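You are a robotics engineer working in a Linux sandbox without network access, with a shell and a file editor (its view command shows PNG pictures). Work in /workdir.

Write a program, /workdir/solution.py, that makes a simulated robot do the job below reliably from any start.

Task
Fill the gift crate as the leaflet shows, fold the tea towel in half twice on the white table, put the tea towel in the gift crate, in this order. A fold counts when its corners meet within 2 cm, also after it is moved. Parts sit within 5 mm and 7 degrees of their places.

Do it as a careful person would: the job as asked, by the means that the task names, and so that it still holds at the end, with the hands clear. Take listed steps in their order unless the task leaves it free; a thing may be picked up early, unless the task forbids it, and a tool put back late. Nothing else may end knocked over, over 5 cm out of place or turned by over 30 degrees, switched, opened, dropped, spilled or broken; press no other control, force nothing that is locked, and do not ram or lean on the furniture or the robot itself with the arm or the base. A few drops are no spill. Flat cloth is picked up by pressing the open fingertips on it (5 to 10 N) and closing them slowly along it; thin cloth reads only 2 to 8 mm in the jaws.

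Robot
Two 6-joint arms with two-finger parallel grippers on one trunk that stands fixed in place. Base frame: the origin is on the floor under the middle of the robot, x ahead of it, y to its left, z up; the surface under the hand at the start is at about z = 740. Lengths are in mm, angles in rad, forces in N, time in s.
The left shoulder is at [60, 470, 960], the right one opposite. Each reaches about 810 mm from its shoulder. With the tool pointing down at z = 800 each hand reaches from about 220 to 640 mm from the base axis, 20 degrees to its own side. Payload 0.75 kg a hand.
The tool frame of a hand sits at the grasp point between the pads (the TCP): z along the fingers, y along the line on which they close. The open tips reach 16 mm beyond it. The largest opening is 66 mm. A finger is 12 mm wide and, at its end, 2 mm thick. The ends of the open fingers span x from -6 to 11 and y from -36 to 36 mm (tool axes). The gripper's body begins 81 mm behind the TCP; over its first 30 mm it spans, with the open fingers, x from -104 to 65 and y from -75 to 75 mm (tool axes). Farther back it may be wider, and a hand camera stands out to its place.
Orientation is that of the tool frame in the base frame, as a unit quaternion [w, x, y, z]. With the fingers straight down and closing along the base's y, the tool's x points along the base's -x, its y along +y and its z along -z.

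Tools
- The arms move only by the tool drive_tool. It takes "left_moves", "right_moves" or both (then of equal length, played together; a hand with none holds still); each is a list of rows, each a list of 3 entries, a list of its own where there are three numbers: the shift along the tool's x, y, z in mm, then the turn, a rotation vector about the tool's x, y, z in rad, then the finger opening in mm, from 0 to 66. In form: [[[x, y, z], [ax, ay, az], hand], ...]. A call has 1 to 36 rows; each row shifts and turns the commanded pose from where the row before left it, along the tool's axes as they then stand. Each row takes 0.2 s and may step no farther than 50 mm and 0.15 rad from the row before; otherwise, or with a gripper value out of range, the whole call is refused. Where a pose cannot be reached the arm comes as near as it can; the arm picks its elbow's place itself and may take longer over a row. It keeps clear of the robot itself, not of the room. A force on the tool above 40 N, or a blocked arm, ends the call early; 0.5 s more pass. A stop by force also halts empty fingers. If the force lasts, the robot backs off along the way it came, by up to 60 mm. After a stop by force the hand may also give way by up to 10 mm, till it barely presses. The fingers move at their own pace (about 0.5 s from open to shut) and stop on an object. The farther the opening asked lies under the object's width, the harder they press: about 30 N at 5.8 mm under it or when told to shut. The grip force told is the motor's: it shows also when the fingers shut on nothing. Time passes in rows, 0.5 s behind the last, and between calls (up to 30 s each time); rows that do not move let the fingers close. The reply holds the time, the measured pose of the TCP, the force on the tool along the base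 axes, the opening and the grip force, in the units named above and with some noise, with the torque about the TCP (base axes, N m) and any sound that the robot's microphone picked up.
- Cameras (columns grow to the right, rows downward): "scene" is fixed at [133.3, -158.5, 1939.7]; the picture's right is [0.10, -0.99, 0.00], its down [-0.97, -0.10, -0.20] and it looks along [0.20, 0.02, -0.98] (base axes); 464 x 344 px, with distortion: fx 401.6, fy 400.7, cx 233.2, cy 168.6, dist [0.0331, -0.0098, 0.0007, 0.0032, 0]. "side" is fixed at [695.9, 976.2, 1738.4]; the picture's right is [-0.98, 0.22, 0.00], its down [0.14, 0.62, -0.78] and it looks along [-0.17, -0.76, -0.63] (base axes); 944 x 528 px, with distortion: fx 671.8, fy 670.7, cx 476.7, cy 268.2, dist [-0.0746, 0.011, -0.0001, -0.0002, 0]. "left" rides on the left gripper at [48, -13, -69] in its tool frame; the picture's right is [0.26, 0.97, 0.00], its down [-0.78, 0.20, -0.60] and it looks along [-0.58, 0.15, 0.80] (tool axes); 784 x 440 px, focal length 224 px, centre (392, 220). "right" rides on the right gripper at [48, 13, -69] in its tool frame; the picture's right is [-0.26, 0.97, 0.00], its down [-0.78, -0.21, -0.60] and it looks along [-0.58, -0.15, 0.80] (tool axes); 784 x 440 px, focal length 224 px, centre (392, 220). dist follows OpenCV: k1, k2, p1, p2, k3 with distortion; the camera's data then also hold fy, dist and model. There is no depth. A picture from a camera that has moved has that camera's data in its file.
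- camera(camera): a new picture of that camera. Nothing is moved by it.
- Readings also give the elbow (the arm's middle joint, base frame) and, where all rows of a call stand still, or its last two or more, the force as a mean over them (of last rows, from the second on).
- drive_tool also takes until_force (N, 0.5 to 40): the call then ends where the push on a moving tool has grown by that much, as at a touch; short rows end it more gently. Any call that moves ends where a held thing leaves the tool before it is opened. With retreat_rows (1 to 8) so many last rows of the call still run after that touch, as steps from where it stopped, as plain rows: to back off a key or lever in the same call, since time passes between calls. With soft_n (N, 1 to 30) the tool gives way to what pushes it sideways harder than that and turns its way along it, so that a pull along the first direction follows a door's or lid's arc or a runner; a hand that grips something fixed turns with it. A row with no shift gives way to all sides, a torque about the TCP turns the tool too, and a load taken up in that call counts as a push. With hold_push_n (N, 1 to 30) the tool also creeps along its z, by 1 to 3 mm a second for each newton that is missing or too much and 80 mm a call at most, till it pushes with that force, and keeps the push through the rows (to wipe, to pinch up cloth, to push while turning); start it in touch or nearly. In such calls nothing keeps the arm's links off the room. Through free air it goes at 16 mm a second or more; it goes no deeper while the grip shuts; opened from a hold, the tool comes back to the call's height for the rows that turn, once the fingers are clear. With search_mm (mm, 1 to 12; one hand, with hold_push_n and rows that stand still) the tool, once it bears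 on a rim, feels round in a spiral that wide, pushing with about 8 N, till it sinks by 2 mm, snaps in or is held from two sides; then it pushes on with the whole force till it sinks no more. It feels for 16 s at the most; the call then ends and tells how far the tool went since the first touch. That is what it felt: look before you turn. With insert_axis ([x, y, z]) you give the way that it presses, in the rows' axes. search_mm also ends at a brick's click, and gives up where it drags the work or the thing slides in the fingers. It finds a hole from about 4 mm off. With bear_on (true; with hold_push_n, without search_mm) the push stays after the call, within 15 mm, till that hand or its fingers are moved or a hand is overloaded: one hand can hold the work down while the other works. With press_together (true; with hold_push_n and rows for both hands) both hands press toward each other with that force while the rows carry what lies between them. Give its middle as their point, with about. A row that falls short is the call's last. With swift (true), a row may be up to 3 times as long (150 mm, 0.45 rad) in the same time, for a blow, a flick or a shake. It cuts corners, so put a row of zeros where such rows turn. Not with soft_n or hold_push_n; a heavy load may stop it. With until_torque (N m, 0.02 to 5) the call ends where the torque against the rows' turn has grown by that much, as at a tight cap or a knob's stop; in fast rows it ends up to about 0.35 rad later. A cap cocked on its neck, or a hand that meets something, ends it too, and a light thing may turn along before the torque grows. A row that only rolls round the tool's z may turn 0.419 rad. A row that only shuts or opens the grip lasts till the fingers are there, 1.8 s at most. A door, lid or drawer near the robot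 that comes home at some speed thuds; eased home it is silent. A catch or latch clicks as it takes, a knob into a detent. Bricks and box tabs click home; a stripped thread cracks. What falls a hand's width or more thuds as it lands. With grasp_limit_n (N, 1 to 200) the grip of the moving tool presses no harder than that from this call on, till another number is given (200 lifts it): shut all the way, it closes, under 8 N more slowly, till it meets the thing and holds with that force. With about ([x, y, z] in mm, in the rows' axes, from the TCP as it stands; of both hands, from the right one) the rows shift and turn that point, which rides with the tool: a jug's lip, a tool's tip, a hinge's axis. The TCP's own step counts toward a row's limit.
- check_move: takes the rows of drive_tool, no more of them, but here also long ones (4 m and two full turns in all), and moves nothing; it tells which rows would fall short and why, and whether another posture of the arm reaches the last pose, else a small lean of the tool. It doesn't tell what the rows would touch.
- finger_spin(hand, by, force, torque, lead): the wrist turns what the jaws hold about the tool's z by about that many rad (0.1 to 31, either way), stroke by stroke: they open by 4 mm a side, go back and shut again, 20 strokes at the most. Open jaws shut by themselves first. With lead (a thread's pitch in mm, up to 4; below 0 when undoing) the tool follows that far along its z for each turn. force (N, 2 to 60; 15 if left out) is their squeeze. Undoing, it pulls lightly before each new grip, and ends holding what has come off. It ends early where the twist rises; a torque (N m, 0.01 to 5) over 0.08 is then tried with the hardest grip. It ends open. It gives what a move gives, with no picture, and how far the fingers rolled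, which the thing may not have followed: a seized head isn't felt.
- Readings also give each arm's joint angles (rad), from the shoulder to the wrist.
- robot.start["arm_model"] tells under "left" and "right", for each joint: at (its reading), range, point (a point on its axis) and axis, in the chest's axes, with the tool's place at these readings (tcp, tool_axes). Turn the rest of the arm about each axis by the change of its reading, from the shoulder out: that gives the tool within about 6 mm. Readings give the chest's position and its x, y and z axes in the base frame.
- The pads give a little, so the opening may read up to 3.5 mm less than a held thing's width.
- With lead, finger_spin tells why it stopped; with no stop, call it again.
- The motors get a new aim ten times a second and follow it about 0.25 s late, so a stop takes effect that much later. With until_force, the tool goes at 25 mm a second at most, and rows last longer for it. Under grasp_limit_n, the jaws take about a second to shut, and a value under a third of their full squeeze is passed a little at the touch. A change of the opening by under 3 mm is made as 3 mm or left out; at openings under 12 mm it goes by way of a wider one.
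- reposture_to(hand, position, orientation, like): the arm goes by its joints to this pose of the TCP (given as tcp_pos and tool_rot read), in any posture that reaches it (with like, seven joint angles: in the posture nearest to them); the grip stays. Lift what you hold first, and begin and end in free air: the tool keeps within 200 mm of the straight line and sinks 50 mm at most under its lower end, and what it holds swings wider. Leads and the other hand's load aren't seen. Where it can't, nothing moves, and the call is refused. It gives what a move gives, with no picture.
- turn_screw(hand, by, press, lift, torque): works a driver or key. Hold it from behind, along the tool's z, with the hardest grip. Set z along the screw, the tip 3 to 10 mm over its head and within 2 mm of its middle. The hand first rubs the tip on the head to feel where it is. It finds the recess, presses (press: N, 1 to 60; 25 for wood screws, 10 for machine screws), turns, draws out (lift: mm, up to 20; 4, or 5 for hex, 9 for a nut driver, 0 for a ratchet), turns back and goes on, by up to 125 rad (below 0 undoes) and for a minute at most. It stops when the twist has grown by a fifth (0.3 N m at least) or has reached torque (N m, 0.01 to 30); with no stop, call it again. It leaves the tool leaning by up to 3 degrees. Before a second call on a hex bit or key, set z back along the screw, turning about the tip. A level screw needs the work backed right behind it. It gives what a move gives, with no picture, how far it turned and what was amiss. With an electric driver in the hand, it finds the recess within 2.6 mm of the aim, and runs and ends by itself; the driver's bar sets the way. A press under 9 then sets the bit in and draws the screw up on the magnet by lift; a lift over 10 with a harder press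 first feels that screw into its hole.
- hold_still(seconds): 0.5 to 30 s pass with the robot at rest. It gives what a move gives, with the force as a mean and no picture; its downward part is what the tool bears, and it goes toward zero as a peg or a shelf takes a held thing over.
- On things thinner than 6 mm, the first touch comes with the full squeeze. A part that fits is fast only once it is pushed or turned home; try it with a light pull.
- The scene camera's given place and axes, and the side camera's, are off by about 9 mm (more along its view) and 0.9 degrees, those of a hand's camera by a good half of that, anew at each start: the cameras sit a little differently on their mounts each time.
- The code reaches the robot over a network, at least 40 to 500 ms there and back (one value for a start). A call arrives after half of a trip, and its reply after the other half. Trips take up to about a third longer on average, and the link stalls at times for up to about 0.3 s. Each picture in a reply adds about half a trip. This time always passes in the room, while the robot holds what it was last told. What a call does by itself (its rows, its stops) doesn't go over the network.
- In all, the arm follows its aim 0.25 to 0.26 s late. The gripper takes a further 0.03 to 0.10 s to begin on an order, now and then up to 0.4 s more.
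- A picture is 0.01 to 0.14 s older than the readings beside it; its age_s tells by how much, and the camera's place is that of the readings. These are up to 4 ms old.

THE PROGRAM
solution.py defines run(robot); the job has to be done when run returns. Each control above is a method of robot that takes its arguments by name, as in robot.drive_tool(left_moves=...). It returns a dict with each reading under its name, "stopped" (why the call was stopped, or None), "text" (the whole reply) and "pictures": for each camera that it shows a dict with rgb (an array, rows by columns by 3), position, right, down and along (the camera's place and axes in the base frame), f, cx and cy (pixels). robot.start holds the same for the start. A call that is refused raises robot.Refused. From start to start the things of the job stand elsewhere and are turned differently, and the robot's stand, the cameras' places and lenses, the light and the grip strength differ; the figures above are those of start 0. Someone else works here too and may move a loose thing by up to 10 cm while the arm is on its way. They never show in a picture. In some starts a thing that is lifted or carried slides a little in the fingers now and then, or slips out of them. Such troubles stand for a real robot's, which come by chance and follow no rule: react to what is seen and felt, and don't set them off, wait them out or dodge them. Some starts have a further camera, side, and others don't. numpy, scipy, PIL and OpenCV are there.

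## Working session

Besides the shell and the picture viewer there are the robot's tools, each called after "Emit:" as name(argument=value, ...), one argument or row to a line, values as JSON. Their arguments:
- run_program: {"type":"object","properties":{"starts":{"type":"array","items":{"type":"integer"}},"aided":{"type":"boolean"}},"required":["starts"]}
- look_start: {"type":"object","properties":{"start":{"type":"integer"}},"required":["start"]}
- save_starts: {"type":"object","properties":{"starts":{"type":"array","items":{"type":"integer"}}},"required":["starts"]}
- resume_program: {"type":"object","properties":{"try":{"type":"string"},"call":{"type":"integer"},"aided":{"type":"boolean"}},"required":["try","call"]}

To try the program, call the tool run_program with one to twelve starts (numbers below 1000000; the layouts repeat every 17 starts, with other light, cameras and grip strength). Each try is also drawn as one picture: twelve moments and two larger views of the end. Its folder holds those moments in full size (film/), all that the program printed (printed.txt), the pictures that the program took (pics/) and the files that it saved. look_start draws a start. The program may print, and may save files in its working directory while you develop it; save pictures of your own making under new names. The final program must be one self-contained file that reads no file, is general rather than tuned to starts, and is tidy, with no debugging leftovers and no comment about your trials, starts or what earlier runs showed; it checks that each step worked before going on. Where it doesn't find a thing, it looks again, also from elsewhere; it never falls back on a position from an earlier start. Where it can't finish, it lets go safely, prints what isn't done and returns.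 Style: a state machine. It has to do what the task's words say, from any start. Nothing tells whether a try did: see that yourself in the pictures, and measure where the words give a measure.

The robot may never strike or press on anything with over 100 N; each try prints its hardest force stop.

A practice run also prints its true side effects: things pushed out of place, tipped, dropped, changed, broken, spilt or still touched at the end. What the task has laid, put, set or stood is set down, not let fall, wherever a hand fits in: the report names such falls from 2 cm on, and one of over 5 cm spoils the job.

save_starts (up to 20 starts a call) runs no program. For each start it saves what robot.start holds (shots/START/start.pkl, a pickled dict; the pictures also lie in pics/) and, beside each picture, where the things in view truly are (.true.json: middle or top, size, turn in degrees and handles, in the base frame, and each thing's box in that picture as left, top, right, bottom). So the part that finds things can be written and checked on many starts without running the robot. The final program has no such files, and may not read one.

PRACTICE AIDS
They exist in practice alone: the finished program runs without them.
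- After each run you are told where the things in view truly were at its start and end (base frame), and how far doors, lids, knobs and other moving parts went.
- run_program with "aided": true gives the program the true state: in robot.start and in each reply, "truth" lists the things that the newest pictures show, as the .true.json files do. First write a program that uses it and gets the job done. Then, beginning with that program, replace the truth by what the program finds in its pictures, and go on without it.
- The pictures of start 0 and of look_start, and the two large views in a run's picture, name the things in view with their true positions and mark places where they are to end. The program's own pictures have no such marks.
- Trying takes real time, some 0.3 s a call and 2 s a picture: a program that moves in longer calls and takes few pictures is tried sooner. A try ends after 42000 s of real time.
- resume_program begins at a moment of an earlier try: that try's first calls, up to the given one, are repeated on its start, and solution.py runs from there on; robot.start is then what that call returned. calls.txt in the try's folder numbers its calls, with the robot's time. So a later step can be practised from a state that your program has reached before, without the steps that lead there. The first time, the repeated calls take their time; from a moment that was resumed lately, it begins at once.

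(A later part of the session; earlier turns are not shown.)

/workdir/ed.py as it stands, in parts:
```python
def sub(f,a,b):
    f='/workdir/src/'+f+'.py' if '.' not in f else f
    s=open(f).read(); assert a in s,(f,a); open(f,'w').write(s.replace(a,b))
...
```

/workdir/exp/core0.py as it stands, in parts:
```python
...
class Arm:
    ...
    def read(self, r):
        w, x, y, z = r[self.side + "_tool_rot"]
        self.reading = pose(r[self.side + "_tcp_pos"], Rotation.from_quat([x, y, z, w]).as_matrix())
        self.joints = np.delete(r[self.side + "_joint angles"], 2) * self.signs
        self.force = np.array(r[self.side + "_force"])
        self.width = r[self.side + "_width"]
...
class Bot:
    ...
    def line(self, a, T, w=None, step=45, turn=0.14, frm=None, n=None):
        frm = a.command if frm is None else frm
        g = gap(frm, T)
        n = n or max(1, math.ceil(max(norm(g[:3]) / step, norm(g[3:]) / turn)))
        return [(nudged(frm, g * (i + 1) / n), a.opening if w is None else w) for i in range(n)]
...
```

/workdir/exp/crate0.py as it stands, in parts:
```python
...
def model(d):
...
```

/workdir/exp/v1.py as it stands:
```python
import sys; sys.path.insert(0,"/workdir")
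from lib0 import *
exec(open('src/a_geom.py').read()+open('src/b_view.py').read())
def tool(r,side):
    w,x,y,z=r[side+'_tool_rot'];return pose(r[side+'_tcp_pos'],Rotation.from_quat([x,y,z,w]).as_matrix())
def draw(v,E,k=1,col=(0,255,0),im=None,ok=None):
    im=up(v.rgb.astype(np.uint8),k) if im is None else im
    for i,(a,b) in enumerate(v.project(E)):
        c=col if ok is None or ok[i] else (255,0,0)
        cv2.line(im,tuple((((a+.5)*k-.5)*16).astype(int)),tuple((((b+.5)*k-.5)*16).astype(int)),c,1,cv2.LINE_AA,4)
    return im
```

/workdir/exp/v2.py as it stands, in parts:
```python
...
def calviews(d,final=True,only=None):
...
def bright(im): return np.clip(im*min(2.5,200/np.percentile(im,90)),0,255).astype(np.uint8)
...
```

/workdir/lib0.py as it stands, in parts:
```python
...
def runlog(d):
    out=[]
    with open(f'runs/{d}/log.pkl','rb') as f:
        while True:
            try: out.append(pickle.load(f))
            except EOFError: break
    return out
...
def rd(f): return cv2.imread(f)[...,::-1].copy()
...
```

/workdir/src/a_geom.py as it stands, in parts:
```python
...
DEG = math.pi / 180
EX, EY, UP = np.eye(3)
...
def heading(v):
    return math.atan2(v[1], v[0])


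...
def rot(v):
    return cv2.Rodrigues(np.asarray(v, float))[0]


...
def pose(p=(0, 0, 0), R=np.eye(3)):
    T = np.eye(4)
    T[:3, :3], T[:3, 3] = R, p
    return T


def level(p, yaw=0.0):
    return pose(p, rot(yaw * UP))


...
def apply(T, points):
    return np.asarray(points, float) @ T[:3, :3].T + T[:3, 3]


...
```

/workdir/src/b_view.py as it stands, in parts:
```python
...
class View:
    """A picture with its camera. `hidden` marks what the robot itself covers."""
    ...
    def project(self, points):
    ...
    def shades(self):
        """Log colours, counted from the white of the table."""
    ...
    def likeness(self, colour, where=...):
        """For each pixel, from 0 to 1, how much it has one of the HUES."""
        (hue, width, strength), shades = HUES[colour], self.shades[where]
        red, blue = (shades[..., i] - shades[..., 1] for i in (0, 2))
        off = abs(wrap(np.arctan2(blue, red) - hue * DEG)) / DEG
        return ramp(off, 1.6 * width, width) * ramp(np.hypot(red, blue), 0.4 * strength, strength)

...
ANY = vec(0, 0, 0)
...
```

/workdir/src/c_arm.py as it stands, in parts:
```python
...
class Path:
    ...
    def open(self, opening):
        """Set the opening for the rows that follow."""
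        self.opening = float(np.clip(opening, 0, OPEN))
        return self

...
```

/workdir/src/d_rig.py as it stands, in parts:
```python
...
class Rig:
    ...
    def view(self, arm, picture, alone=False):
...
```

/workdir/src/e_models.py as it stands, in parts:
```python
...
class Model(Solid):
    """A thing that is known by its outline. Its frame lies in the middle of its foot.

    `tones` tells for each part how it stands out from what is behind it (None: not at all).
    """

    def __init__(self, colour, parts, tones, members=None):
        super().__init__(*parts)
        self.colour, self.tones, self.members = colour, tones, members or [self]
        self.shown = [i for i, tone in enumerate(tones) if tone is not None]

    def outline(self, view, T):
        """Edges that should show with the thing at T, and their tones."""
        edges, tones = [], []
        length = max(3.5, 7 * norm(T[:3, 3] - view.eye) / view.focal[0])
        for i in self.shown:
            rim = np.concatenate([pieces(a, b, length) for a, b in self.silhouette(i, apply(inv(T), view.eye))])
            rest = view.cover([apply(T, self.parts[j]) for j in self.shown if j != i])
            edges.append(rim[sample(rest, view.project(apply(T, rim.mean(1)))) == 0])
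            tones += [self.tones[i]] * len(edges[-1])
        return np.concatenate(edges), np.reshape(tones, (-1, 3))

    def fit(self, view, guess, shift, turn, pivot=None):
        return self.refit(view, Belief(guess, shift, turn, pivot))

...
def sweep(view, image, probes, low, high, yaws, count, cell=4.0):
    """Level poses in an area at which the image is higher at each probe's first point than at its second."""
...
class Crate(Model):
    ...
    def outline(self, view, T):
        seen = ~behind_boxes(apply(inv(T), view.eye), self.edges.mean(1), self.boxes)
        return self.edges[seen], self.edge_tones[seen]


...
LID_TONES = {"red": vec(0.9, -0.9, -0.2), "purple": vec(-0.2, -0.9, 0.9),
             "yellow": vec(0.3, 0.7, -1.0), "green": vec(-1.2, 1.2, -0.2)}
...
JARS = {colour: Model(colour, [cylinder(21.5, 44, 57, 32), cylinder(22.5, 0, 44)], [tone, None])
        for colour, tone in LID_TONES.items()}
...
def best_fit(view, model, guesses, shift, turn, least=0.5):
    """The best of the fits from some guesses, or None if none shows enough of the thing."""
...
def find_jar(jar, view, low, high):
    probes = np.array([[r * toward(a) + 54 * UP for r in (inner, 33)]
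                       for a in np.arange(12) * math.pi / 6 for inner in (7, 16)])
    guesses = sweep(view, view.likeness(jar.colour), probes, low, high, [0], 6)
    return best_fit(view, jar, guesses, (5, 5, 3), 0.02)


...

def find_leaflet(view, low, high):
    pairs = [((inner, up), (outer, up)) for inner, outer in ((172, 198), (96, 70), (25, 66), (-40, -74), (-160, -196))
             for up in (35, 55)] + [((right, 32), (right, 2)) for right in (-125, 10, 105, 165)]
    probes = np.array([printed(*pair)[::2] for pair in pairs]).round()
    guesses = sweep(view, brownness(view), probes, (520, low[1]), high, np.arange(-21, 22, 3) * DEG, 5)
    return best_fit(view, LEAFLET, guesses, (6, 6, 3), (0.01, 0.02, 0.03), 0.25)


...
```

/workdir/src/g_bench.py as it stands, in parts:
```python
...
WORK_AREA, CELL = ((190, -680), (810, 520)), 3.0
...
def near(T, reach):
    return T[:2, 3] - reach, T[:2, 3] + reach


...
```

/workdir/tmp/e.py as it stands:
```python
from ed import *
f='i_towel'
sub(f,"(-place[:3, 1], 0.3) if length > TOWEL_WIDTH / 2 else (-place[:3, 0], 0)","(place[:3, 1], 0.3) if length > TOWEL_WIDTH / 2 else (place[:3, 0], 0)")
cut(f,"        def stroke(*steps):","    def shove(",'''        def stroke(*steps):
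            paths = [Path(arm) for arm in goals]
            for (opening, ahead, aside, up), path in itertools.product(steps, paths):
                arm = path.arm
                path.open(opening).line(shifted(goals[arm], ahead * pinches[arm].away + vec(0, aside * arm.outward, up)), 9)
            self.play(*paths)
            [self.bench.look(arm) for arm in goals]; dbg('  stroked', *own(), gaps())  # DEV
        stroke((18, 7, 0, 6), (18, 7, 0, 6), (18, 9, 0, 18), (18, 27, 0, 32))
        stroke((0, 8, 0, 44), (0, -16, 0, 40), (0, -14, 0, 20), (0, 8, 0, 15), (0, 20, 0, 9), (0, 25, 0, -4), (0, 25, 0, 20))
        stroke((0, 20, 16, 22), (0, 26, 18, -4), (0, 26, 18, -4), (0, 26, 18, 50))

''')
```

```bash
cd /workdir; sed -n 341,670p src/i_towel.py
```

```text
        return True


class Folder(Hands):
    def __init__(self, bench):
        super().__init__(bench)
        self.site = None  # the middle of the line on which the corners are to lie, along the table's near edge
        self.swaps = self.flips = 0  # how often the towel has gone from hand to hand, and from end to end
        self.span = None  # the length of cloth between the hands
        self.corners = None  # the two near corners of the towel where it lies, the left first
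        self.pinches = {}  # for each hand that has pinched a flat corner, how
        self.leading = None  # the way from the folded towel's middle to the edge that is held

    def abreast(self, x, y, height, apart=None):
        return [self.site + (x, y + side * (apart or self.span) / 2, height) for side in (1, -1)]

    def farthest(self, x, y):
        """How far, up to x, both hands can go beyond the site."""
        x = min(x, 580 - self.site[0])
        while max(norm((point - arm.shoulder)[:2]) for arm, point in zip(self.bench.arms, self.abreast(x, y, 0))) > 700:
            x -= 10
        return x

    def patch(self, view):
        points = self.bench.towel_points(view)
        if len(points) < 300:
            raise Trouble("the towel is not to be seen")
        return points

    def corner_in(self, view, expected, reach=110.0):
        """The corner that a view shows near an expected one, and whether all around its tip is in sight."""
        points = self.bench.towel_points(view, near(pose(expected.tip), reach + 12), 1.0)
        if len(points) < 300:
            return expected, False
        found = corner_of(points, -expected.inward)
        around = found.tip + [6 * toward(angle) for angle in range(6)]
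        clear = view.shows(around).all() and abs(found.tip - expected.tip).max() < reach
        blur = 1.3 * norm(found.tip - view.eye) / view.focal[0]
        found = found._replace(tip=found.tip + blur * found.inward)
        dbg('  corner', view.arm and view.arm.side, clear, found.tip[:2].round(), round(heading(found.inward) / DEG), round(found.blunt), 'true', (min(own(), key=lambda c: norm(c - found.tip)) - found.tip).round())  # DEV
        return found, clear

    def find_corner(self, arm, corner, reach=110.0):
        """Look closely for the corner that is expected to lie like this one."""
        seen = corner
        for distance in (200, 300, 220):
            view = self.bench.peek(arm, seen.tip, distance, lean=0.2)
            seen, clear = self.corner_in(view, Corner(seen.tip, corner.inward), reach)
            if clear:
                return seen
        raise Trouble("a corner is not to be seen")

    def choose_site(self):
        """Choose where to fold. Gives how far the crate has to go to the right for that."""
        bench = self.bench
        x, crate = bench.edges[0] + 40, apply(bench.crate, CRATE.points)[:, 1].max()
        others = np.vstack([apply(bench.fixtures[model], model.points) for model in (HOLDER, BLOCK)])[:, :2]

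        def cost(y):
            room = np.linalg.norm(others - (x + 130, y), axis=1).min()
            return abs(y) / 100 + 2 * ramp(room, 245, 195) ** 2 + 20 * ramp(room, 200, 100) + (crate > y - 215)
        y = min(range(-110, 90, 10), key=cost)
        self.site = vec(x, y, TABLE)
        dbg('site', self.site, np.linalg.norm(others - (x + 130, y), axis=1).min(), crate)  # DEV
        return crate - (y - 235) if crate > y - 215 else 0

    def lift_towel(self):
        """Take the heap by the part that sticks out most."""
        bench = self.bench
        bench.park()
        middle = self.patch(bench.look()).mean(0)
        arm = self.left if middle[1] > 0 else self.right
        self.swaps, self.flips, self.pinches = 0, 0, {}
        for attempt in range(4):
            points = self.patch(bench.peek(arm, middle - 30 * EX, 330, lean=0.05))
            middle = points.mean(0)
            room = at_floor(bench.free_space(bench.things()), points)
            end = points[np.argmax(np.linalg.norm(points - middle, axis=1) + 3 * np.minimum(room, 25)
                                   - 0.3 * np.linalg.norm(points - arm.shoulder, axis=1))]
            inward = unit(points[np.linalg.norm(points - end, axis=1) < 50].mean(0) - end)
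            bench.heap = None
            self.pinch({arm: Pinch(at_height(end, TABLE) + (26 + 8 * attempt) * inward, range(6), 40 + 8 * attempt)}, 4 + 2 * attempt)
            if self.yaws:
                self.draw([at_height(middle, TABLE + 220)], step=35)
                return State.TAKE_DIAGONAL
        raise Trouble("the fingers do not catch it")

    def take_diagonal(self):
        """Let the towel hang from one hand and take its lowest corner with the other, until they hold a diagonal."""
        bench = self.bench
        (holder,) = self.yaws
        taker, x, y = bench.other(holder), 360 - self.site[0], 50 - self.site[1]
        self.swaps += 1
        for yaw in (1, 2.3, -0.3, 1.7, 0.4, 1) * (self.swaps < 6):
            self.yaws[holder] = -holder.outward * yaw
            self.draw([self.site + (x, y, DIAGONAL + 80)], step=35, rest=3)
            if self.catch(holder, taker):
                break
        else:
            raise Trouble("the fingers do not catch it")
        self.draw(self.abreast(x, y, 330, min(norm(tips(holder) - tips(taker)) - 25, DIAGONAL - 95)), step=35)
        self.span = self.stretch(DIAGONAL - 55) - 15
        if self.span > TOWEL_LENGTH - 30 and (taker is self.right or self.swaps > 1):
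            return State.TAKE_EDGE
        slope = self.span / 2.2 * unit((0, 1, -holder.outward))
        self.draw([self.site + (x, y, 280) + side * slope for side in (1, -1)], step=35)
        self.release(holder)
        bench.withdraw(holder, vec(0, 120 * holder.outward, 40), 40)
        return State.TAKE_DIAGONAL

    def let_down(self, y, hanging):
        """Let the end of the towel down in front of the table."""
        gap_x = max(-110, 180 - self.site[0])
        for x, z, step, rest in ((0, 45, 32, 0), (gap_x, 40, 14, 4), (gap_x, -45, 20, 0)):
            left, right = self.abreast(x, y, hanging + z)
            left[0] = max(left[0], 180 + 90 * ramp(left[1], 300, 400))  # clear of its own shoulder
            self.draw([left, right], step=step, rest=rest)

    def lay(self, y, hanging):
        """Draw the towel over the table's edge, so that its end trails flat. Gives a view from above."""
        far = self.farthest(0.8 * hanging, y)
        height = hanging * (math.sqrt(0.02 + 1.35 * (1 - far / hanging)) - 0.14)
        self.let_down(y, hanging)
        self.draw(self.abreast(20, y, height), self.abreast(far, y, height), step=22)
        for _ in range(3):
            view = self.bench.look()
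            lack = self.site[0] - np.percentile(self.patch(view)[:, 0], 0.2)
            dbg('  laid', far, height, lack)  # DEV
            if lack < 20 or height > hanging - 70:
                break
            height += min(lack, 45)
            self.draw(self.abreast(far, y, height), step=15)
        return view

    def find_end(self, view):
        """Find the corners of the end that trails over the table. Tells whether they lie flat."""
        x = np.percentile(self.patch(view)[:, 0], 3)
        seen = [self.corner_in(view, corner) for corner in edge(vec(x, *self.site[1:]), TOWEL_WIDTH)]
        (left, left_clear), (right, right_clear) = seen
        if left_clear and not right_clear:
            right = Corner(left.tip + TOWEL_WIDTH * toward(heading(left.inward) - math.pi / 4), EX)
        elif right_clear and not left_clear:
            left = Corner(right.tip + TOWEL_WIDTH * toward(heading(right.inward) + math.pi / 4), EX)
        self.corners = squared(left, right)
        return lie_flat(self.corners)

    def take_edge(self):
        """Held along its diagonal, the towel trails its other two corners over the table. Pinch the right one."""
        y = self.span / 2 - 130
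        points = self.patch(self.lay(y, TOWEL_WIDTH * TOWEL_LENGTH / DIAGONAL))
        inward = unit((1, 0.4, 0))
        peak = Corner(points[(points @ inward).argmin()], inward)
        self.draw([vec(tips(self.left)[0], self.site[1] + 175, TABLE + 45), tips(self.right)])
        self.release(self.left)
        for extra in (0, 6, 12):
            peak = self.find_corner(self.left, Corner(peak.tip, inward), 60)
            yaws = heading(peak.inward) + vec(-135, -45, 45, 135) * DEG
            self.pinch({self.left: Pinch(peak.tip + (33 + extra) * peak.inward, yaws, 34 + extra)})
            if self.left in self.yaws:
                break
        else:
            raise Trouble("the fingers do not catch it")
        self.yaws = {self.left: max(-1.6, self.yaws[self.left] - 0.8), self.right: 0.9}
        self.draw([at_height(tips(arm), TABLE + 200) for arm in self.bench.arms], self.abreast(100, 0, TOWEL_LENGTH - 10, 205))
        self.span = self.stretch(TOWEL_WIDTH - 30) - 10
        return State.SPREAD

    def spread(self):
        """Lay the towel's lower end down. Unless all four corners are fit for the fold, take it by that end next."""
        if self.find_end(self.lay(0, TOWEL_LENGTH - 45)) and self.pinches:
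            return State.FIRST_FOLD
        far = self.farthest(240, 0)
        self.draw(self.abreast(far, 0, 70), self.abreast(far - 35, 0, 22))
        self.release(*self.bench.arms)
        self.flips += 1
        if self.flips > 4 or abs(norm(self.corners[0].tip - self.corners[1].tip) - TOWEL_WIDTH + 30) > 70:
            raise Trouble("it does not lie flat")
        return State.TAKE_END

    def take_corners(self, corners, pinches):
        """Pinch the two corners of an edge, with a wider bite where that fails, and note how they are held."""
        for extra in (0, 3, 6):
            todo = {}
            for arm, corner, pinch in zip(self.bench.arms, corners, pinches):
                if arm not in self.yaws:
                    self.pinches[arm] = pinch._replace(point=pinch.point + extra * (vec(1, 1, 0) - pinch.away), opening=pinch.opening + extra)
                    todo[arm] = at_corner(self.find_corner(arm, corner, 60) if extra else corner, self.pinches[arm])
            self.pinch(todo)
            for arm in todo.keys() & self.yaws.keys():
                self.pinches[arm] = self.pinches[arm]._replace(yaws=self.pinches[arm].yaws + (self.yaws[arm] - todo[arm].yaws))
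            if len(self.yaws) == 2:
                self.span = norm(tips(self.left) - tips(self.right))
                return
        raise Trouble("the fingers do not catch it")

    def meeting(self, corners, short=0.0):
        """The pinches that put the held corners on these, or `short` of them."""
        shift = short * unit(corners[0].inward + corners[1].inward)
        return {arm: at_corner(corner._replace(tip=corner.tip + shift), self.pinches[arm])
                for arm, corner in zip(self.bench.arms, corners)}

    def take_end(self):
        corners = squared(*map(self.find_corner, self.bench.arms, self.corners))
        self.take_corners(corners, FLAT_PINCHES)
        if not lie_flat(corners):
            self.pinches = {}
        self.draw(self.abreast(90, 0, 250), self.abreast(80, 0, TOWEL_LENGTH), step=32)
        return State.SPREAD

    def fold(self, size, let_go):
        """Bring the held corners onto those that lie, and check the size of what is left."""
        bench = self.bench
        self.hover(self.aim(self.meeting(self.corners, 18)))
        seen = [self.corner_in(bench.look(arm), corner, 22) for arm, corner in zip(bench.arms, self.corners)]
        self.corners = squared(*(close if clear else rough for (close, clear), rough in zip(seen, self.corners)))
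        let_go(self.meeting(self.corners))
        bench.park()
        sides = sorted(cv2.minAreaRect(self.patch(bench.look())[:, :2].astype(np.float32))[1])
        dbg('FOLDED', sides, *own(), gaps())  # DEV
        if abs(np.subtract(sides, size) - 5).max() > 28:
            raise Trouble("the fold is not even")

    def over(self, short, height):
        """Where the hands are on their way to the corners that lie."""
        return [pinch.point + height * UP for pinch in self.meeting(self.corners, short).values()]

    def first_fold(self):
        behind = (tips(self.left) - self.over(0, 0)[0])[0]
        self.draw(self.over(min(behind, 165), 125), self.over(60, 55), step=18)
        self.fold((TOWEL_LENGTH / 2, TOWEL_WIDTH), self.unpinch)
        return State.TURN_TOWEL

    def placed(self, depth):
        """The pose of the towel's middle, with x pointing from its corners to the last fold."""
        left, right = self.corners
        ahead = unit(left.inward + right.inward)
        return level((left.tip + right.tip + depth * ahead) / 2, heading(ahead))

    def find_edge(self, middle, width, facing):
        return squared(*(self.find_corner(arm, corner, 70) for arm, corner in zip(self.bench.arms, edge(middle, width, facing))))

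    def turn_towel(self):
        """Give the folded towel a quarter turn on the table, and take it by its near end."""
        begin = self.placed(TOWEL_LENGTH / 2)
        pivot, middle = self.site + 130 * EX, vec(max(self.site[0] - 5, 278) + TOWEL_WIDTH / 2, *self.site[1:])
        self.shove([begin, level(pivot, -0.4), level(pivot, -1.1), level(middle, -math.pi / 2)], [vec(-70, 90, 4), vec(70, -90, 4)])
        self.corners = self.find_edge(middle - TOWEL_WIDTH / 2 * EX, TOWEL_LENGTH / 2, 1)
        self.take_corners(self.corners, DOUBLE_PINCHES)
        return State.SECOND_FOLD

    def second_fold(self):
        """Draw the towel nearer, and fold it away from the robot."""
        self.draw(self.over(-30, 50), self.over(-75, 110), step=14, steady=0.4)
        view = self.bench.look()
        middle = vec(np.percentile(self.patch(view)[:, 0], 99), (tips(self.left) + tips(self.right))[1] / 2, TABLE)
        self.corners = squared(*(self.corner_in(view, corner, 50)[0] for corner in edge(middle, TOWEL_LENGTH / 2, -1)))
        self.pinches = {arm: mirrored(pinch) for arm, pinch in self.pinches.items()}
        self.draw(self.over(110, 105), self.over(48, 58), step=14, steady=0.4)
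        self.fold((TOWEL_WIDTH / 2, TOWEL_LENGTH / 2), self.unroll)
        return State.TAKE_FOLDED

    def entry(self):
        """The way into the crate, and the towel's length along it if it is to fit."""
        crate = self.bench.crate
        turn = max(QUARTERS, key=lambda turn: -(crate @ turn)[1, 0])
        return (crate @ turn)[:3, 0], (TOWEL_LENGTH if abs(turn[0, 0]) > 0.5 else TOWEL_WIDTH) / 2

    def take_folded(self):
        """Take all four layers at the middle of the folded edge that is to go first."""
        bench, arm = self.bench, self.right
        bench.follow_crate()
        place, (_, length) = self.placed(TOWEL_WIDTH / 2), self.entry()
        self.leading, skew = (place[:3, 1], 0.3) if length > TOWEL_WIDTH / 2 else (place[:3, 0], 0)
        brink = place[:3, 3] + length / 2 * self.leading
        points = bench.towel_points(bench.peek(arm, brink, 200, lean=0.2), near(pose(brink), 60), 1.0, TABLE + 5) - brink
        beyond = points[abs(points @ np.cross(UP, self.leading)) < 25] @ self.leading
        if len(beyond) < 300 or beyond.max() > 45:
            raise Trouble("it is not where it was")
        brink += np.percentile(beyond, 99) * self.leading
        dbg('  brink', brink.round(), np.percentile(beyond, 99))  # DEV
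        away = rot(skew * UP) @ self.leading
        self.pinch({arm: Pinch(brink - FOURFOLD_BITE * self.leading, [heading(away) + math.pi / 2], 64, away, 3.0)})
        if not self.yaws:
            raise Trouble("the fingers do not catch it")
        return State.STOW

    def stow(self):
        """Tow the towel over the table and the crate's rim, so that its layers stay on each other."""
        bench, arm = self.bench, self.right
        way, length = self.entry()
        over_jars = way @ bench.crate[:3, 1] < -0.5
        middle = apply(bench.crate, (14 * over_jars, (Crate.SLOT - 3 - Crate.INNER) / 2, 0))
        height, bar = (Crate.RIM + 23 * over_jars + length / 6) * UP, 0.65 * (length - FOURFOLD_BITE)
        skew, lean = self.yaws[arm] - heading(self.leading), math.acos(-arm.goal[2, 2])

        # The towel follows the hand like a trailer, whose axle is to come in line before the crate.
        ends = [at_height(tips(arm), TABLE) - bar * self.leading, middle - 180 * way]
        axle = CubicHermiteSpline([0, 1], ends, norm(ends[1] - ends[0]) * np.array([self.leading, way]))
        for share in (0.15, 0.4, 0.7, 1):
            ahead = unit(axle(share, 1))
            self.yaws[arm] = heading(ahead) + skew
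            self.draw([axle(share) + bar * ahead + min(1, 0.6 + share) * height], step=14, steady=lean)
            bench.look(arm); dbg('TOW', gaps())  # DEV
        end = middle + (length / 2 - FOURFOLD_BITE + 6) * way
        bench.peek(self.left, tips(arm) - 90 * way, 380, lean=0.9)  # DEV
        self.draw([end - 80 * way + height], step=12, steady=lean); bench.look(self.left); dbg('HALF', gaps())  # DEV
        self.draw([end - 14 * way + height], step=12, steady=lean)
        bench.look(self.left); bench.look(arm); dbg('IN', *apply(inv(bench.crate), own()).round(), gaps())  # DEV
        self.unpinch({arm: Pinch(end + (Crate.FLOOR + 4) * UP, [self.yaws[arm]], 40, way)})
        bench.peek(arm, apply(bench.crate, (0, -30, 0)), 260); dbg('STOWED', *apply(inv(bench.crate), own()).round(), gaps())  # DEV
        return State.INSPECT

    def rescue_towel(self):
        """Put down what the hands still hold, and begin anew."""
        self.yaws = {arm: yaw for arm, yaw in self.yaws.items() if arm.width > CLOTH}
        for arm in self.bench.arms:
            if arm not in self.yaws:
                self.release(arm)
                self.bench.move(self.bench.aside(arm))
        if self.yaws:
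            apart = 140 if len(self.yaws) > 1 else 1
            self.draw(*(self.abreast(x, -30, z, apart)[:len(self.yaws)] for x, z in ((170, 400), (150, 250), (40, 45))))
            self.release(*self.yaws)
        return State.LIFT_TOWEL
```

```bash
cd /workdir; cat build.sh e.sh d.sh exp/full.py exp/dev.py exp/res.py exp/v2.py; cat exp/logger.py
```

```text
#!/bin/bash
# build.sh -> final solution (drops lines marked "# DEV"); build.sh exp/a.py ... -> dev build with logger
cd /workdir
if [ $# -eq 0 ]; then cat src/*.py | grep -v '# DEV$' > solution.py; else cat src/*.py exp/dev.py "$@" exp/logger.py > solution.py; fi
python3 -c "import solution"
#!/bin/bash
cd /workdir; (echo "from ed import *"; cat) > tmp/e.py; PYTHONPATH=.:$PYTHONPATH python3 tmp/e.py
#!/bin/bash
# d.sh RUN [grep -v pattern] : compact debug log
grep -v '^    \|^  File\|Traceback' /workdir/runs/$1*/dbg.txt | sed 's/  */ /g; s/\[ /[/g; s/ \]/]/g; s/-0\. /0 /g; s/\. / /g; s/\.\]/]/g' | sed 's/np.float64//g; s/array//g; s/\.,//g' | grep -v "${2:-XXXX}"

def run(robot):
    guarded(lambda: Job(robot).run())

NAMES = {'red jar': 'rhubarb sauce jar', 'purple jar': 'chia jam jar', 'yellow jar': 'maple syrup jar', 'green jar': 'chutney jar', 'divider': 'crate divider', 'spoon': 'jam spoon', 'dipper': 'syrup dipper'}
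def g6(g): return np.r_[g[:3], g[3:] / DEG].round(1)
def gs(g): return '%s/%d/w%d' % (apply(g.tool, TIP).round(), round(math.acos(-g.tool[2, 2]) / DEG), g.width)
def err(part, T):
    t = LOG.truth.get(NAMES.get(part.name))
    if not t: return '--'
    return np.r_[apply(T, part.model.high * UP / 2) - t['centre'], wrap(heading(T[:3, 0]) / DEG - t['yaw'], 180) * (part.turns is TWOFOLD), math.acos(min(1, T[2, 2])) / DEG, t['tilt']].round(1)
def seat_err(part):
    t, c = LOG.truth.get(NAMES.get(part.name)), LOG.truth.get('gift crate')
    if not t: return '--'
    C = level(at_height(c['centre'], 740), c['yaw'] * DEG)
    return np.r_[apply(inv(C @ part.home), t['centre']) - part.model.high * UP / 2, wrap(t['yaw'] - c['yaw'], 180), t['tilt']].round(1)
def rel_err(b, part, T):
    t, c = LOG.truth.get(NAMES.get(part.name)), LOG.truth.get('gift crate')
    if not t: return '--'
    return (apply(inv(b.crate) @ T, part.model.high * UP / 2) - apply(inv(level(at_height(c['centre'], 740), c['yaw'] * DEG)), t['centre'])).round(1)
def own(): return np.array(LOG.truth['tea towel']['own_corners'])
def gaps(): C = own(); return [int(norm(C[i] - C[j])) for i, j in ((0, 3), (1, 2), (0, 1), (2, 3), (0, 2), (1, 3))]
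def checkpoint(job):
    "save what is needed to resume"
    b = job.bench
    dbg('==', job.state.name)
    d = dict(state=job.state.name, err=[o.error for o in (b.scene, b.left, b.right)], seat=[a.seat for a in b.arms],
             arm=[(a.command, a.opening, a.aim, a.trim, a.play) for a in b.arms], crate=b.crate if CRATE in b.marks else None,
             fix=list(b.fixtures.values()), crate_place=job.crate_place, heap=b.heap and b.heap.parts[0], edges=b.edges,
             parts=[dict(p.__dict__, model=None, grips=None, turns=None, arm=p.arm and p.arm.side, grip=p.grip and p.grips.index(p.grip)) for p in b.parts],
             part=job.packer.part and job.packer.part.name,
             folder={k: [tuple(c) for c in v] if k == 'corners' and v else v for k, v in job.folder.__dict__.items() if k not in ('bench', 'left', 'right', 'yaws', 'pinches')}, pinches={a.side: tuple(y) for a, y in job.folder.pinches.items()}, yaws={a.side: y for a, y in job.folder.yaws.items()})
    _cps[LOG.n] = d; _pk.dump(_cps, open('cp.pkl', 'wb'))
_cps = {}
def restore(robot, run, n):
    d = _pk.load(open('/workdir/runs/%s/cp.pkl' % run, 'rb'))[n]
    now = robot.start
    first = _pk.load(open('/workdir/shots/0/start.pkl', 'rb'))
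    robot.start = first; job = Job(robot); b = job.bench; robot.start = dict(now, pictures=now.get('pictures') or {})
    b.survey = Survey()
    for o, e, s in zip((b.scene, b.left, b.right), d['err'], (SCENE_SPREAD, ARM_SPREAD, ARM_SPREAD)):
        o.error = e; b.survey.register(o, s); b.survey.add([o], lambda x, e=e, s=s: (x - e) / s * 30)
    for a, s, c in zip(b.arms, d['seat'], d['arm']):
        a.read(now if 'left_tcp_pos' in now else robot.hold_still(seconds=0.5)); a.seat = s; a.command, a.opening, a.aim, a.trim, a.play = c
    b.marks[CRATE] = m = b.survey.landmark(d['crate']); b.survey.add([m], lambda e: e / vec(.5, .5, .003))
    b.fixtures = dict(zip((HOLDER, LEAFLET, BLOCK), d['fix'] + [d['parts'][-1]['pose']])); b.heap = None if d['heap'] is None else Solid(d['heap']); b.edges = d['edges']
    for p, q in zip(b.parts, d['parts']):
        p.__dict__.update({k: v for k, v in q.items() if k in ('pose', 'last', 'in_hand', 'packed', 'home')})
        p.arm = q['arm'] and getattr(b, q['arm']); p.grip = None if q['grip'] is None else p.grips[min(q['grip'], len(p.grips) - 1)]
        if p.name == d['part']: job.packer.part = p
    job.folder.__dict__.update(d['folder']); job.folder.yaws = {getattr(b, k): v for k, v in d['yaws'].items()}
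    job.folder.corners = [Corner(*c) for c in d['folder'].get('corners') or []]
    job.folder.pinches = {getattr(b, k): Pinch(*v) for k, v in d.get('pinches', {}).items()}
    for (k, (T, w)), p in zip(sorted(d.get('grips', {}).items()), FLAT_PINCHES):
        job.folder.pinches[getattr(b, k)] = p._replace(point=vec(1, 1, 0) * (6 + w / 2) - p.away * w / 2, opening=w)
    job.state = State[d['state']]; job.crate_place = d.get('crate_place')
    return job
def guarded(f):
    try: f()
    except Exception as e:
        import traceback; dbg(traceback.format_exc()); print(repr(e)[:200])
def auto_restore(robot):
    import glob
    now = robot.start
    for fn in sorted(glob.glob('/workdir/runs/0[2-9]*/cp.pkl')):
        try: cps = _pk.load(open(fn, 'rb'))
        except Exception: continue
        f = open(fn.replace('cp.pkl', 'log.pkl'), 'rb'); last = hit = None
        while True:
            try: n, name, kw, r, t = _pk.load(f)
            except Exception: break
            last = r if 'left_tcp_pos' in r else last
            if n in cps and abs(last['time_s'] - now.get('time_s', last['time_s'])) < 4:
                if 'left_tcp_pos' not in now: now = robot.start = robot.hold_still(seconds=0.5)
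                if all(norm(np.subtract(last[k], now[k])) < 1.2 for k in ('left_tcp_pos', 'right_tcp_pos')):
                    hit = n
        if hit is not None: dbg('restored', fn, hit); job = restore(robot, fn.split('/')[-2], hit); job.bench.look(); return job
FILM = 0
def film(f, paths):
    "play a pinch in pieces, with pictures"
    if FILM and len(paths[0].rows) > 9:
        for k in (-5, -2):
            heads = []
            for p in paths: h = copy.copy(p); h.rows, p.rows = p.rows[:k], p.rows[k:]; heads.append(h)
            f.play(*heads); [f.bench.look(p.arm) for p in paths]; dbg('   film', *[(p.arm.width, tips(p.arm).round(1), round(p.arm.force[2])) for p in paths], *own())
def side_view():
    with contextlib.suppress(Exception): LOG.camera(camera='side')
def more(*a): pass

def run(robot):
    guarded(lambda: auto_restore(robot).run())
import sys; sys.path.insert(0,"/workdir")
from lib0 import *
for _f in sorted(glob.glob('src/*.py')): exec(compile(open(_f).read(),_f,'exec'))
exec('def tool'+open('exp/v1.py').read().split('def tool')[1])
def g6(g): return np.r_[g[:3], g[3:] / DEG].round(1)
def calviews(d,final=True,only=None):
    "dict n -> calibrated View (with .cam .tool .truth .read)"
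    C=pickle.load(open(f'runs/{d}/views.pkl','rb'));out={};th={}
    for n,name,kw,r,t in runlog(d):
        if 'left_tcp_pos' in r:last=r
        for t in r.get('truth') or []: th[t['name']+('_top' if 'top' in t else '')]=t
        if n in C and (only is None or n in only):
            (c,p),=r['pictures'].items();p=dict(p,rgb=rd(f'runs/{d}/'+p['rgb']));v=View(p,C[n][0 if final else 1]);v.picture=p
            v.hidden=np.unpackbits(C[n][2])[:v.hidden.size].reshape(v.hidden.shape)*255;v.cam=c;v.arm=None if c=='scene' else c;v.tool=C[n][3];v.truth=dict(th);v.rd=last;v.n=n;out[n]=v
    return out
def tpose(t,z=740): return pose(at_height(t['centre'],z),rot(t['yaw']*DEG*UP))
def bright(im): return np.clip(im*min(2.5,200/np.percentile(im,90)),0,255).astype(np.uint8)
def rect(v,o,u,w,ur,wr,k,g=10,gamma=1):
    a,b=np.meshgrid(np.arange(ur[0],ur[1],1/k),np.arange(wr[1],wr[0],-1/k))
    px=v.project(o+a[...,None]*u+b[...,None]*w).astype(np.float32)
    im=bright(255*(np.maximum(cv2.remap(v.rgb,px,None,cv2.INTER_CUBIC),0)/255)**gamma)
    for x in range(int(np.ceil(ur[0]/g))*g,ur[1],g): im[::6,int((x-ur[0])*k)]=(0,255,0) if x else (0,0,255); cv2.putText(im,str(x),(int((x-ur[0])*k),10),0,.33,(255,0,255))
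    for y in range(int(np.ceil(wr[0]/g+.01))*g,wr[1],g): im[int((wr[1]-y)*k),::6]=(0,255,0); cv2.putText(im,str(y),(0,int((wr[1]-y)*k)),0,.33,(255,0,255))
    return im

import pickle as _pk, time as _time
np.set_printoptions(precision=2, suppress=True, linewidth=200)
class _Log:
    def __init__(s, robot):
        s._r = robot; s.start = robot.start; s.Refused = robot.Refused; s.n = 0
        s.f = open('log.pkl', 'wb'); s.t0 = _time.time(); s.truth = {}; s.now = 0
        import os; os.makedirs('im', exist_ok=True)
        s._put('start', {}, robot.start)
    def _put(s, name, kw, r):
        d = dict(r); d['pictures'] = {}
        s.now = r.get('time_s', s.now)
        for t in r.get('truth') or []: s.truth[t['name'] + ('_top' if 'top' in t else '')] = t
        for c, p in (r.get('pictures') or {}).items():
            fn = 'im/%03d_%s.png' % (s.n, c); cv2.imwrite(fn, np.ascontiguousarray(p['rgb'][..., ::-1]))
            d['pictures'][c] = dict(p, rgb=fn)
        _pk.dump((s.n, name, kw, d, _time.time() - s.t0), s.f); s.f.flush()
    def __getattr__(s, name):
        def call(**kw):
            r = getattr(s._r, name)(**kw); s.n += 1; s._put(name, kw, r); return r
        return call
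_run = run
def run(robot):
    global LOG
    LOG = _Log(robot); print('began', _time.strftime('%H:%M:%S'))
    try: _run(LOG)
    finally: print('ended', _time.strftime('%H:%M:%S'), 'real', round(_time.time() - LOG.t0), 'cpu', round(_time.process_time()), 'sim', LOG.now)
_dbg = None
def dbg(*a):
    global _dbg
    if _dbg is None: _dbg = open('dbg.txt', 'w')
    print('[%d %.0fs]' % (LOG.n, LOG.now), *[round(float(x), 2) if isinstance(x, (float, np.floating)) else x for x in a], file=_dbg, flush=True)
_views = []
_look = Rig.look
def _look2(self, arm=None, alone=False):
    v = _look(self, arm, alone); v.n = LOG.n
    _views.append((LOG.n, v.placed, v.owner, v.T.copy(), np.packbits(v.hidden > 0), None if arm is None else arm.pose)); return v
Rig.look = _look2
_run2 = run
def run(robot):
    try: _run2(robot)
    finally: _pk.dump({n: (pl(o.error), T, h, P) for n, pl, o, T, h, P in _views}, open('views.pkl', 'wb'))
```

```bash
cd /workdir; cat tmp/pick.py | head -30; python3 - <<'E'
import cv2,numpy as np,glob
def g(r,n): return cv2.imread(glob.glob(f'runs/{r}/im/{n:03d}_*.png')[0])
def c(im,w=392,h=220): return cv2.resize(im,(w,h),interpolation=cv2.INTER_AREA)
rows=[np.hstack([c(g(r,n),523,294) for n in ns]) for r,ns in (('022_start103',(118,120,122)),('022_start109',(112,114,116)))]
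cv2.imwrite('tmp/a.png',np.vstack(rows))
E
```

```text
"pick.py RUNPREFIX ncols scale n n n ... -> tmp/a.png"
import cv2,numpy as np,glob,sys
run=glob.glob('runs/%s*'%sys.argv[1])[0];nc=int(sys.argv[2]);k=float(sys.argv[3]);a=[]
for n in sys.argv[4:]:
    if '_' in n: run=glob.glob('runs/%s*'%n)[0];continue
    lo,hi=(list(map(int,n.split('-')))*2)[:2] if '-' not in n else map(int,n.split('-'))
    for i in range(lo,hi+1):
        for fn in glob.glob(run+'/im/%03d_*.png'%i):
            x=cv2.imread(fn);s=min(784*k/x.shape[1],440*k/x.shape[0]);x=cv2.resize(x,None,fx=s,fy=s,interpolation=cv2.INTER_AREA)
            t=np.zeros((int(440*k)+1,int(784*k)+1,3),np.uint8);t[:x.shape[0],:x.shape[1]]=x
            cv2.putText(t,run.split('start')[-1]+':'+fn.split('/')[-1][:-4],(3,14),0,.5,(0,255,255),1);a.append(t)
while len(a)%nc:a.append(a[0]*0)
cv2.imwrite('tmp/a.png',np.vstack([np.hstack(a[i:i+nc]) for i in range(0,len(a),nc)]))
```

View /workdir/tmp/a.png

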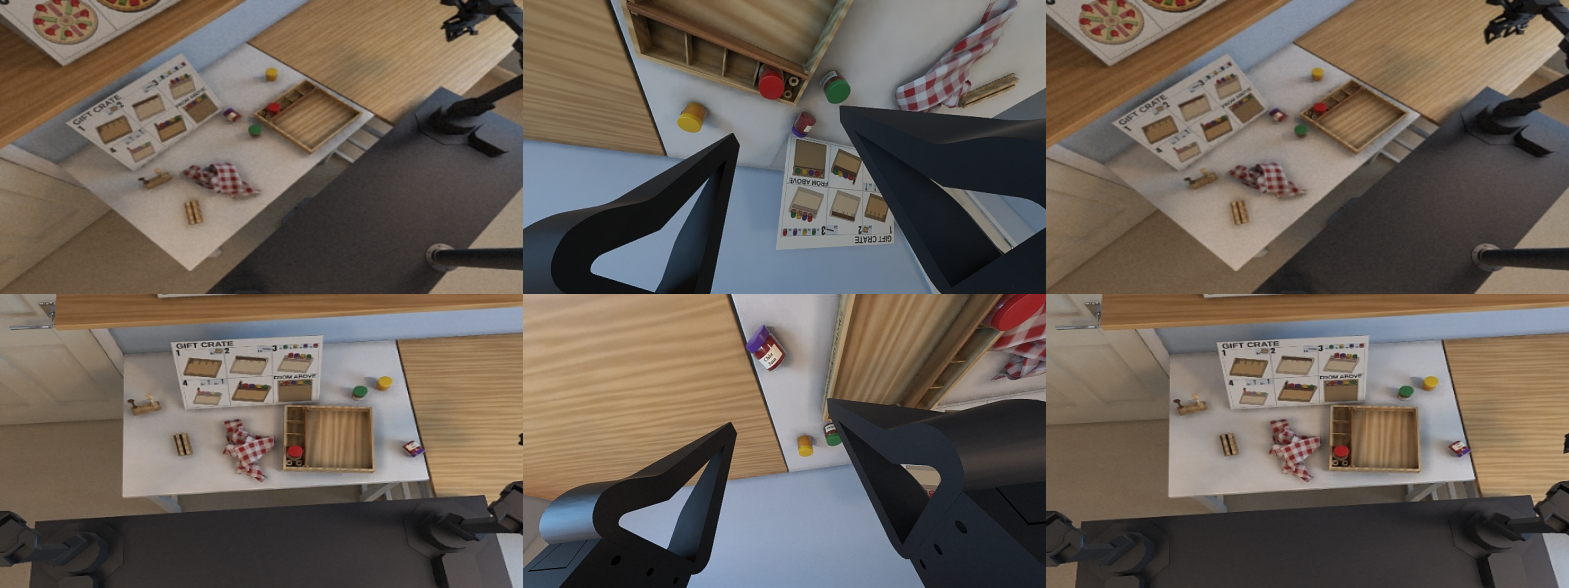

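```bash
cd /workdir; cat ed.py; ./e.sh <<'E'
sub('e_models','''        self.shown = [i for i, tone in enumerate(tones) if tone is not None]
''','''        self.shown = [i for i, tone in enumerate(tones) if tone is not None]
        # On its side, with its top to the right, in a level frame under its middle.
        self.lying = pose(self.high[1] * UP, rot(math.pi / 2 * EX)) @ pose(-self.high[2] / 2 * UP)
''')
sub('e_models','''        edges, tones = [], []
''','''        edges, tones, shown = [], [], self.shown if T[2, 2] > 0.7 else range(len(self.parts))
''')
sub('e_models','''        for i in self.shown:
            rim''','''        for i in shown:
            rim''')
sub('e_models','for j in self.shown if j != i])','for j in shown if j != i])')
sub('e_models','tones += [self.tones[i]] * len(edges[-1])','tones += [self.tones[i] if i in self.shown else ANY] * len(edges[-1])')
sub('e_models','(None: not at all)','(None: only when it lies)')
sub('e_models','''        self.colour, self.tones''','''        self.colour, self.tones''')
sub('e_models','''def find_leaflet(''','''def find_lying(model, view, low, high):
    across, along = model.high[0], model.high[2] / 2
    probes = [[(side * max(across - 8, 0), share * along), (side * (across + 11), share * along)]
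              for side in (-1, 1) for share in (-0.8, -0.3, 0.3, 0.8)]
    probes += [[(share * across, side * (along - 6)), (share * across, side * (along + 11))]
               for side in (-1, 1) for share in np.linspace(-0.7, 0.7, 1 + 2 * round(across / 30)) * (across > 15)]
    probes = np.dstack([probes, np.full((len(probes), 2), round(model.high[1]))])
    image = -1.5 * view.shades.min(-1)
    if model.colour in LID_TONES:
        image = 0.3 * np.minimum(image, 2) + 3 * view.likeness(model.colour) * 1
    guesses = sweep(view, image, probes, low, high, np.arange(-90, 90, 3 if across > 100 else 10) * DEG, 8)
    guesses = [T @ level((0, 0, 0), yaw) @ model.lying for T in guesses for yaw in (0, math.pi)]
    return best_fit(view, model, guesses, (7, 7, 3), (0.05, 0.05, 0.12))


def find_leaflet(''')
E
cat > tmp/ly.py <<'E'
exec(open('exp/v2.py').read())
import time
for run,ns in (('022_start103',(118,120,122,124,126)),('022_start109',(112,114,116,118,120))):
    try: V=calviews(run,only=ns)
    except Exception as e: print(e); continue
    for n,v in V.items():
        t=v.truth['chia jam jar']; t0=time.time()
        area=WORK_AREA if v.cam=='scene' else near(pose(t['centre']),200)
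        f=find_lying(JARS['purple'],v,*area); u=find_jar(JARS['purple'],v,*area)
        print(run,n,v.cam,np.round(t['centre']),round(t['yaw']),f and (round(f.merit,2),apply(f.pose,28.5*UP).round(),round(heading(f.pose[:3,2])/DEG),round(f.pose[2,2],2)),'| up',u and (round(u.merit,2),u.pose[:3,3].round()),round(time.time()-t0,1))
E
python3 tmp/ly.py
```

```text
def sub(f,a,b):
    f='/workdir/src/'+f+'.py' if '.' not in f else f
    s=open(f).read(); assert a in s,(f,a); open(f,'w').write(s.replace(a,b))
def cut(f,a,b,new):
    "replace from a up to (not including) b; b=None: to the end"
    f='/workdir/src/'+f+'.py' if '.' not in f else f
    s=open(f).read(); i=s.index(a); j=s.index(b,i+1) if b else len(s); open(f,'w').write(s[:i]+new+s[j:])
022_start103 118 scene [622. -52. 763.] -93 None | up None 0.3
022_start103 120 right [622. -52. 763.] -93 (0.52, array([629., -44., 756.]), -3, np.float64(-0.02)) | up None 0.3
022_start103 122 scene [622. -52. 763.] -93 None | up None 0.3
[Errno 2] No such file or directory: 'runs/022_start109/views.pkl'
```

```bash
cd /workdir; cat > tmp/ly.py <<'E'
exec(open('exp/v2.py').read())
import time
def rawviews(d,only):
    out={};th={}
    for n,name,kw,r,t in runlog(d):
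        for t in r.get('truth') or []: th[t['name']+('_top' if 'top' in t else '')]=t
        if n in only and r['pictures']:
            (c,p),=r['pictures'].items();p=dict(p,rgb=rd(f'runs/{d}/'+p['rgb']));v=View(p);v.cam=c;v.truth=dict(th);out[n]=v
    return out
_bf=best_fit;tiles=[]
def best_fit(view,model,guesses,shift,turn,least=.5):
    F=sorted(((model.fit(view,g,shift,turn),i) for i,g in enumerate(guesses)),key=lambda f:-f[0].merit)[:3]
    print('    ',[(i,round(f.merit,2),round(f.score,2),round(f.used.mean(),1),*apply(f.pose,28.5*UP)[:2].round().tolist(),round(heading(f.pose[:3,2])/DEG)) for f,i in F])
    if F and F[0][0].pose[2,2]<.7:
        f=F[0][0];k=12 if view.cam=='scene' else 4;c=view.project(apply(f.pose,28.5*UP)).astype(int);r=130//k
        im=cv2.resize(bright(np.pad(view.rgb,((r,r),(r,r),(0,0)))[c[1]:c[1]+2*r,c[0]:c[0]+2*r]),(260,260),interpolation=cv2.INTER_CUBIC)
        for e in ((view.project(apply(f.pose,model.outline(view,f.pose)[0]))-c+r+.5)*130/r).astype(int): cv2.line(im,tuple(e[0]),tuple(e[1]),(0,255,0))
        tiles.append(im)
    return _bf(view,model,guesses,shift,turn,least)
for run,ns,g in (('022_start103',(118,120,122),lambda r,n:calviews(r,only=n)),('022_start109',(112,114,116),rawviews)):
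    for n,v in g(run,ns).items():
        t=v.truth['chia jam jar']
        area=WORK_AREA if v.cam=='scene' else near(pose(t['centre']),200)
        print(run,n,v.cam,np.round(t['centre']),round(t['yaw']))
        f=find_lying(JARS['purple'],v,*area); u=find_jar(JARS['purple'],v,*area)
cv2.imwrite('tmp/a.png',np.hstack(tiles)[...,::-1])
E
python3 tmp/ly.py 2>&1 | sed 's/np.float64//g'
```

```text
022_start103 118 scene [622. -52. 763.] -93
     [(2, 0.45, 0.82, (0.8), 623.0, -49.0, -4), (1, 0.34, 0.61, (0.8), 622.0, -47.0, 10), (5, 0.27, 0.52, (0.8), 672.0, -53.0, 159)]
     [(0, 0.2, 0.43, (1.0), 623.0, -40.0, 172)]
022_start103 120 right [622. -52. 763.] -93
     [(2, 0.52, 0.81, (1.0), 629.0, -44.0, -3), (1, 0.5, 0.81, (1.0), 630.0, -43.0, 1), (6, 0.24, 0.44, (1.0), 646.0, -33.0, -120)]
     [(0, 0.2, 0.37, (1.0), 615.0, -60.0, -174), (1, 0.17, 0.37, (1.0), 799.0, 50.0, -84)]
022_start103 122 scene [622. -52. 763.] -93
     [(2, 0.41, 0.76, (0.8), 622.0, -48.0, -5), (1, 0.34, 0.62, (0.8), 622.0, -46.0, 9), (5, 0.25, 0.48, (0.8), 672.0, -58.0, 166)]
     [(0, 0.19, 0.41, (1.0), 623.0, -39.0, 169)]
022_start109 112 scene [ 385. -465.  763.] 121
     [(0, 0.73, 0.85, (0.7), 362.0, -469.0, -147), (3, 0.49, 0.55, (0.7), 327.0, -491.0, 37), (6, 0.26, 0.43, (0.9), 336.0, -465.0, -57)]
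     [(0, 0.18, 0.31, (1.0), 342.0, -466.0, 33)]
022_start109 114 right [ 385. -465.  763.] 121
     [(0, 0.64, 0.64, (0.9), 394.0, -479.0, -146), (3, 0.51, 0.51, (0.9), 357.0, -501.0, 31), (7, 0.31, 0.39, (1.0), 393.0, -492.0, -180)]
     [(0, 0.1, 0.19, (1.0), 354.0, -485.0, -178)]
022_start109 116 scene [ 385. -465.  763.] 121
     [(0, 0.72, 0.85, (0.7), 363.0, -469.0, -147), (3, 0.45, 0.55, (0.7), 329.0, -490.0, 33), (14, 0.22, 0.59, (0.9), 646.0, 7.0, -26)]
     [(0, 0.29, 0.51, (1.0), 336.0, -469.0, 154)]
```

View /workdir/tmp/a.png

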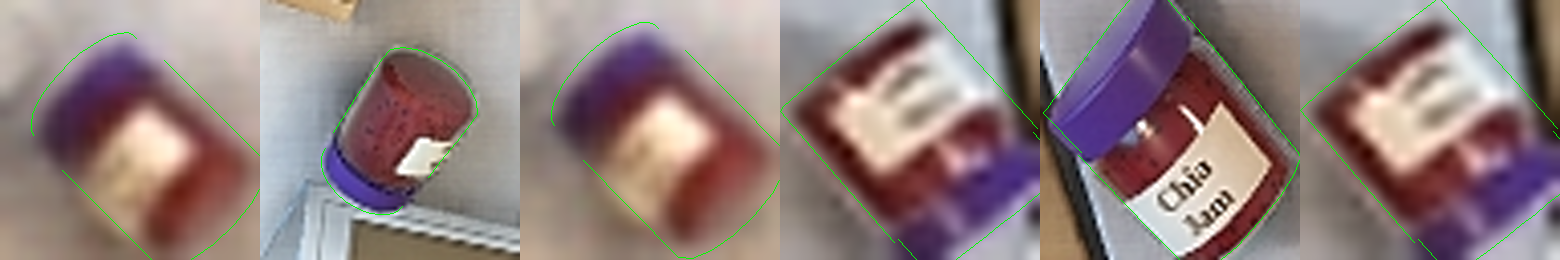

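```bash
cd /workdir; cat runs/022_*/dbg.txt runs/018_*/dbg.txt | grep -a 'pick spoon\|pick dipper\|pick divider\|hand over' | sed 's/^\[[^]]*\] //; s/  */ /g' | cut -c1-48 | sed 's/\(w[0-9]*\) .*/\1/' | sort | uniq -c; cat runs/022_*/dbg.txt runs/018_*/dbg.txt | grep -a ' closed ' | awk '{print $4}' | sort -n | uniq -c | tr '\n' ' ' | sed 's/  */ /g'; echo;  cat runs/022_*/dbg.txt runs/018_*/dbg.txt | grep -a ' load ' | sed 's/ jar//' | awk '{print $5,$6}' | sort | uniq -c | awk '{printf "%s:%s ",substr($2,1,3),$3}'
```

```text
      7 hand over [ 2. -0. 27.]/25/w6
      1 hand over [ 2. -0. 80.]/15/w19
      8 hand over [ 3. -0. 28.]/45/w6
      8 hand over [ 3. -0. 81.]/25/w19
      4 hand over [ 3. -0. 81.]/25/w4
      5 hand over [ 3. -0. 81.]/35/w4
      4 hand over [-1. 0. 27.]/15/w6
      2 pick dipper left [ 5. -0. 39.]/65/w7
      7 pick dipper left [ 6. -0. 53.]/90/w7
      2 pick divider left [-67. -0. 23.]/35/w6
      6 pick divider left [100. 0. 22.]/0/w6
      4 pick divider left [67. 0. 23.]/35/w6
      8 pick divider left [83. 0. 22.]/20/w6
      3 pick divider right [ 1. -0. 27.]/15/w6
      2 pick spoon left [ 5. -0. 39.]/65/w7
      5 pick spoon left [ 5. -0. 44.]/65/w7
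      1 pick spoon left [ 5. 3. 53.]/90/w7
      1 pick spoon left [-2. 6. 53.]/90/w7
      1 pick spoon left [-5. 1. 39.]/65/w7
 3 3.0 1 3.1 4 3.2 15 4.8 14 4.9 5 5.0 3 5.1 2 5.2 4 5.5 4 5.6 4 5.7 6 5.8 1 5.9 1 7.7 2 7.9 1 16.7 1 17.4 2 17.6 5 17.7 1 18.1 5 42.6 4 42.8 3 42.9 1 43.0 4 43.2 2 43.3 2 43.5 5 43.6 10 43.7 7 43.8 6 43.9 6 44.0 7 44.1 
dip:17.4 dip:17.5 dip:17.6 dip:17.7 dip:17.8 dip:5.5 dip:5.6 dip:5.7 dip:5.8 div:4.8 div:4.9 div:5.0 div:5.1 div:8.8 gre:42.3 gre:42.6 gre:42.8 gre:42.9 gre:43.0 gre:43.2 gre:43.3 gre:43.6 gre:43.7 gre:44.1 pur:42.2 pur:42.6 pur:42.8 pur:42.9 pur:43.5 pur:43.6 pur:43.7 pur:43.8 pur:43.9 pur:44.0 pur:44.1 red:42.7 red:43.2 red:43.6 red:43.7 red:43.8 red:43.9 red:44.0 red:44.1 spo:3.0 spo:3.1 spo:3.2 spo:5.5 spo:5.6 spo:5.7 spo:5.8 spo:5.9 yel:42.6 yel:42.8 yel:42.9 yel:43.6 yel:43.7 yel:43.8 yel:43.9 yel:44.0 
```

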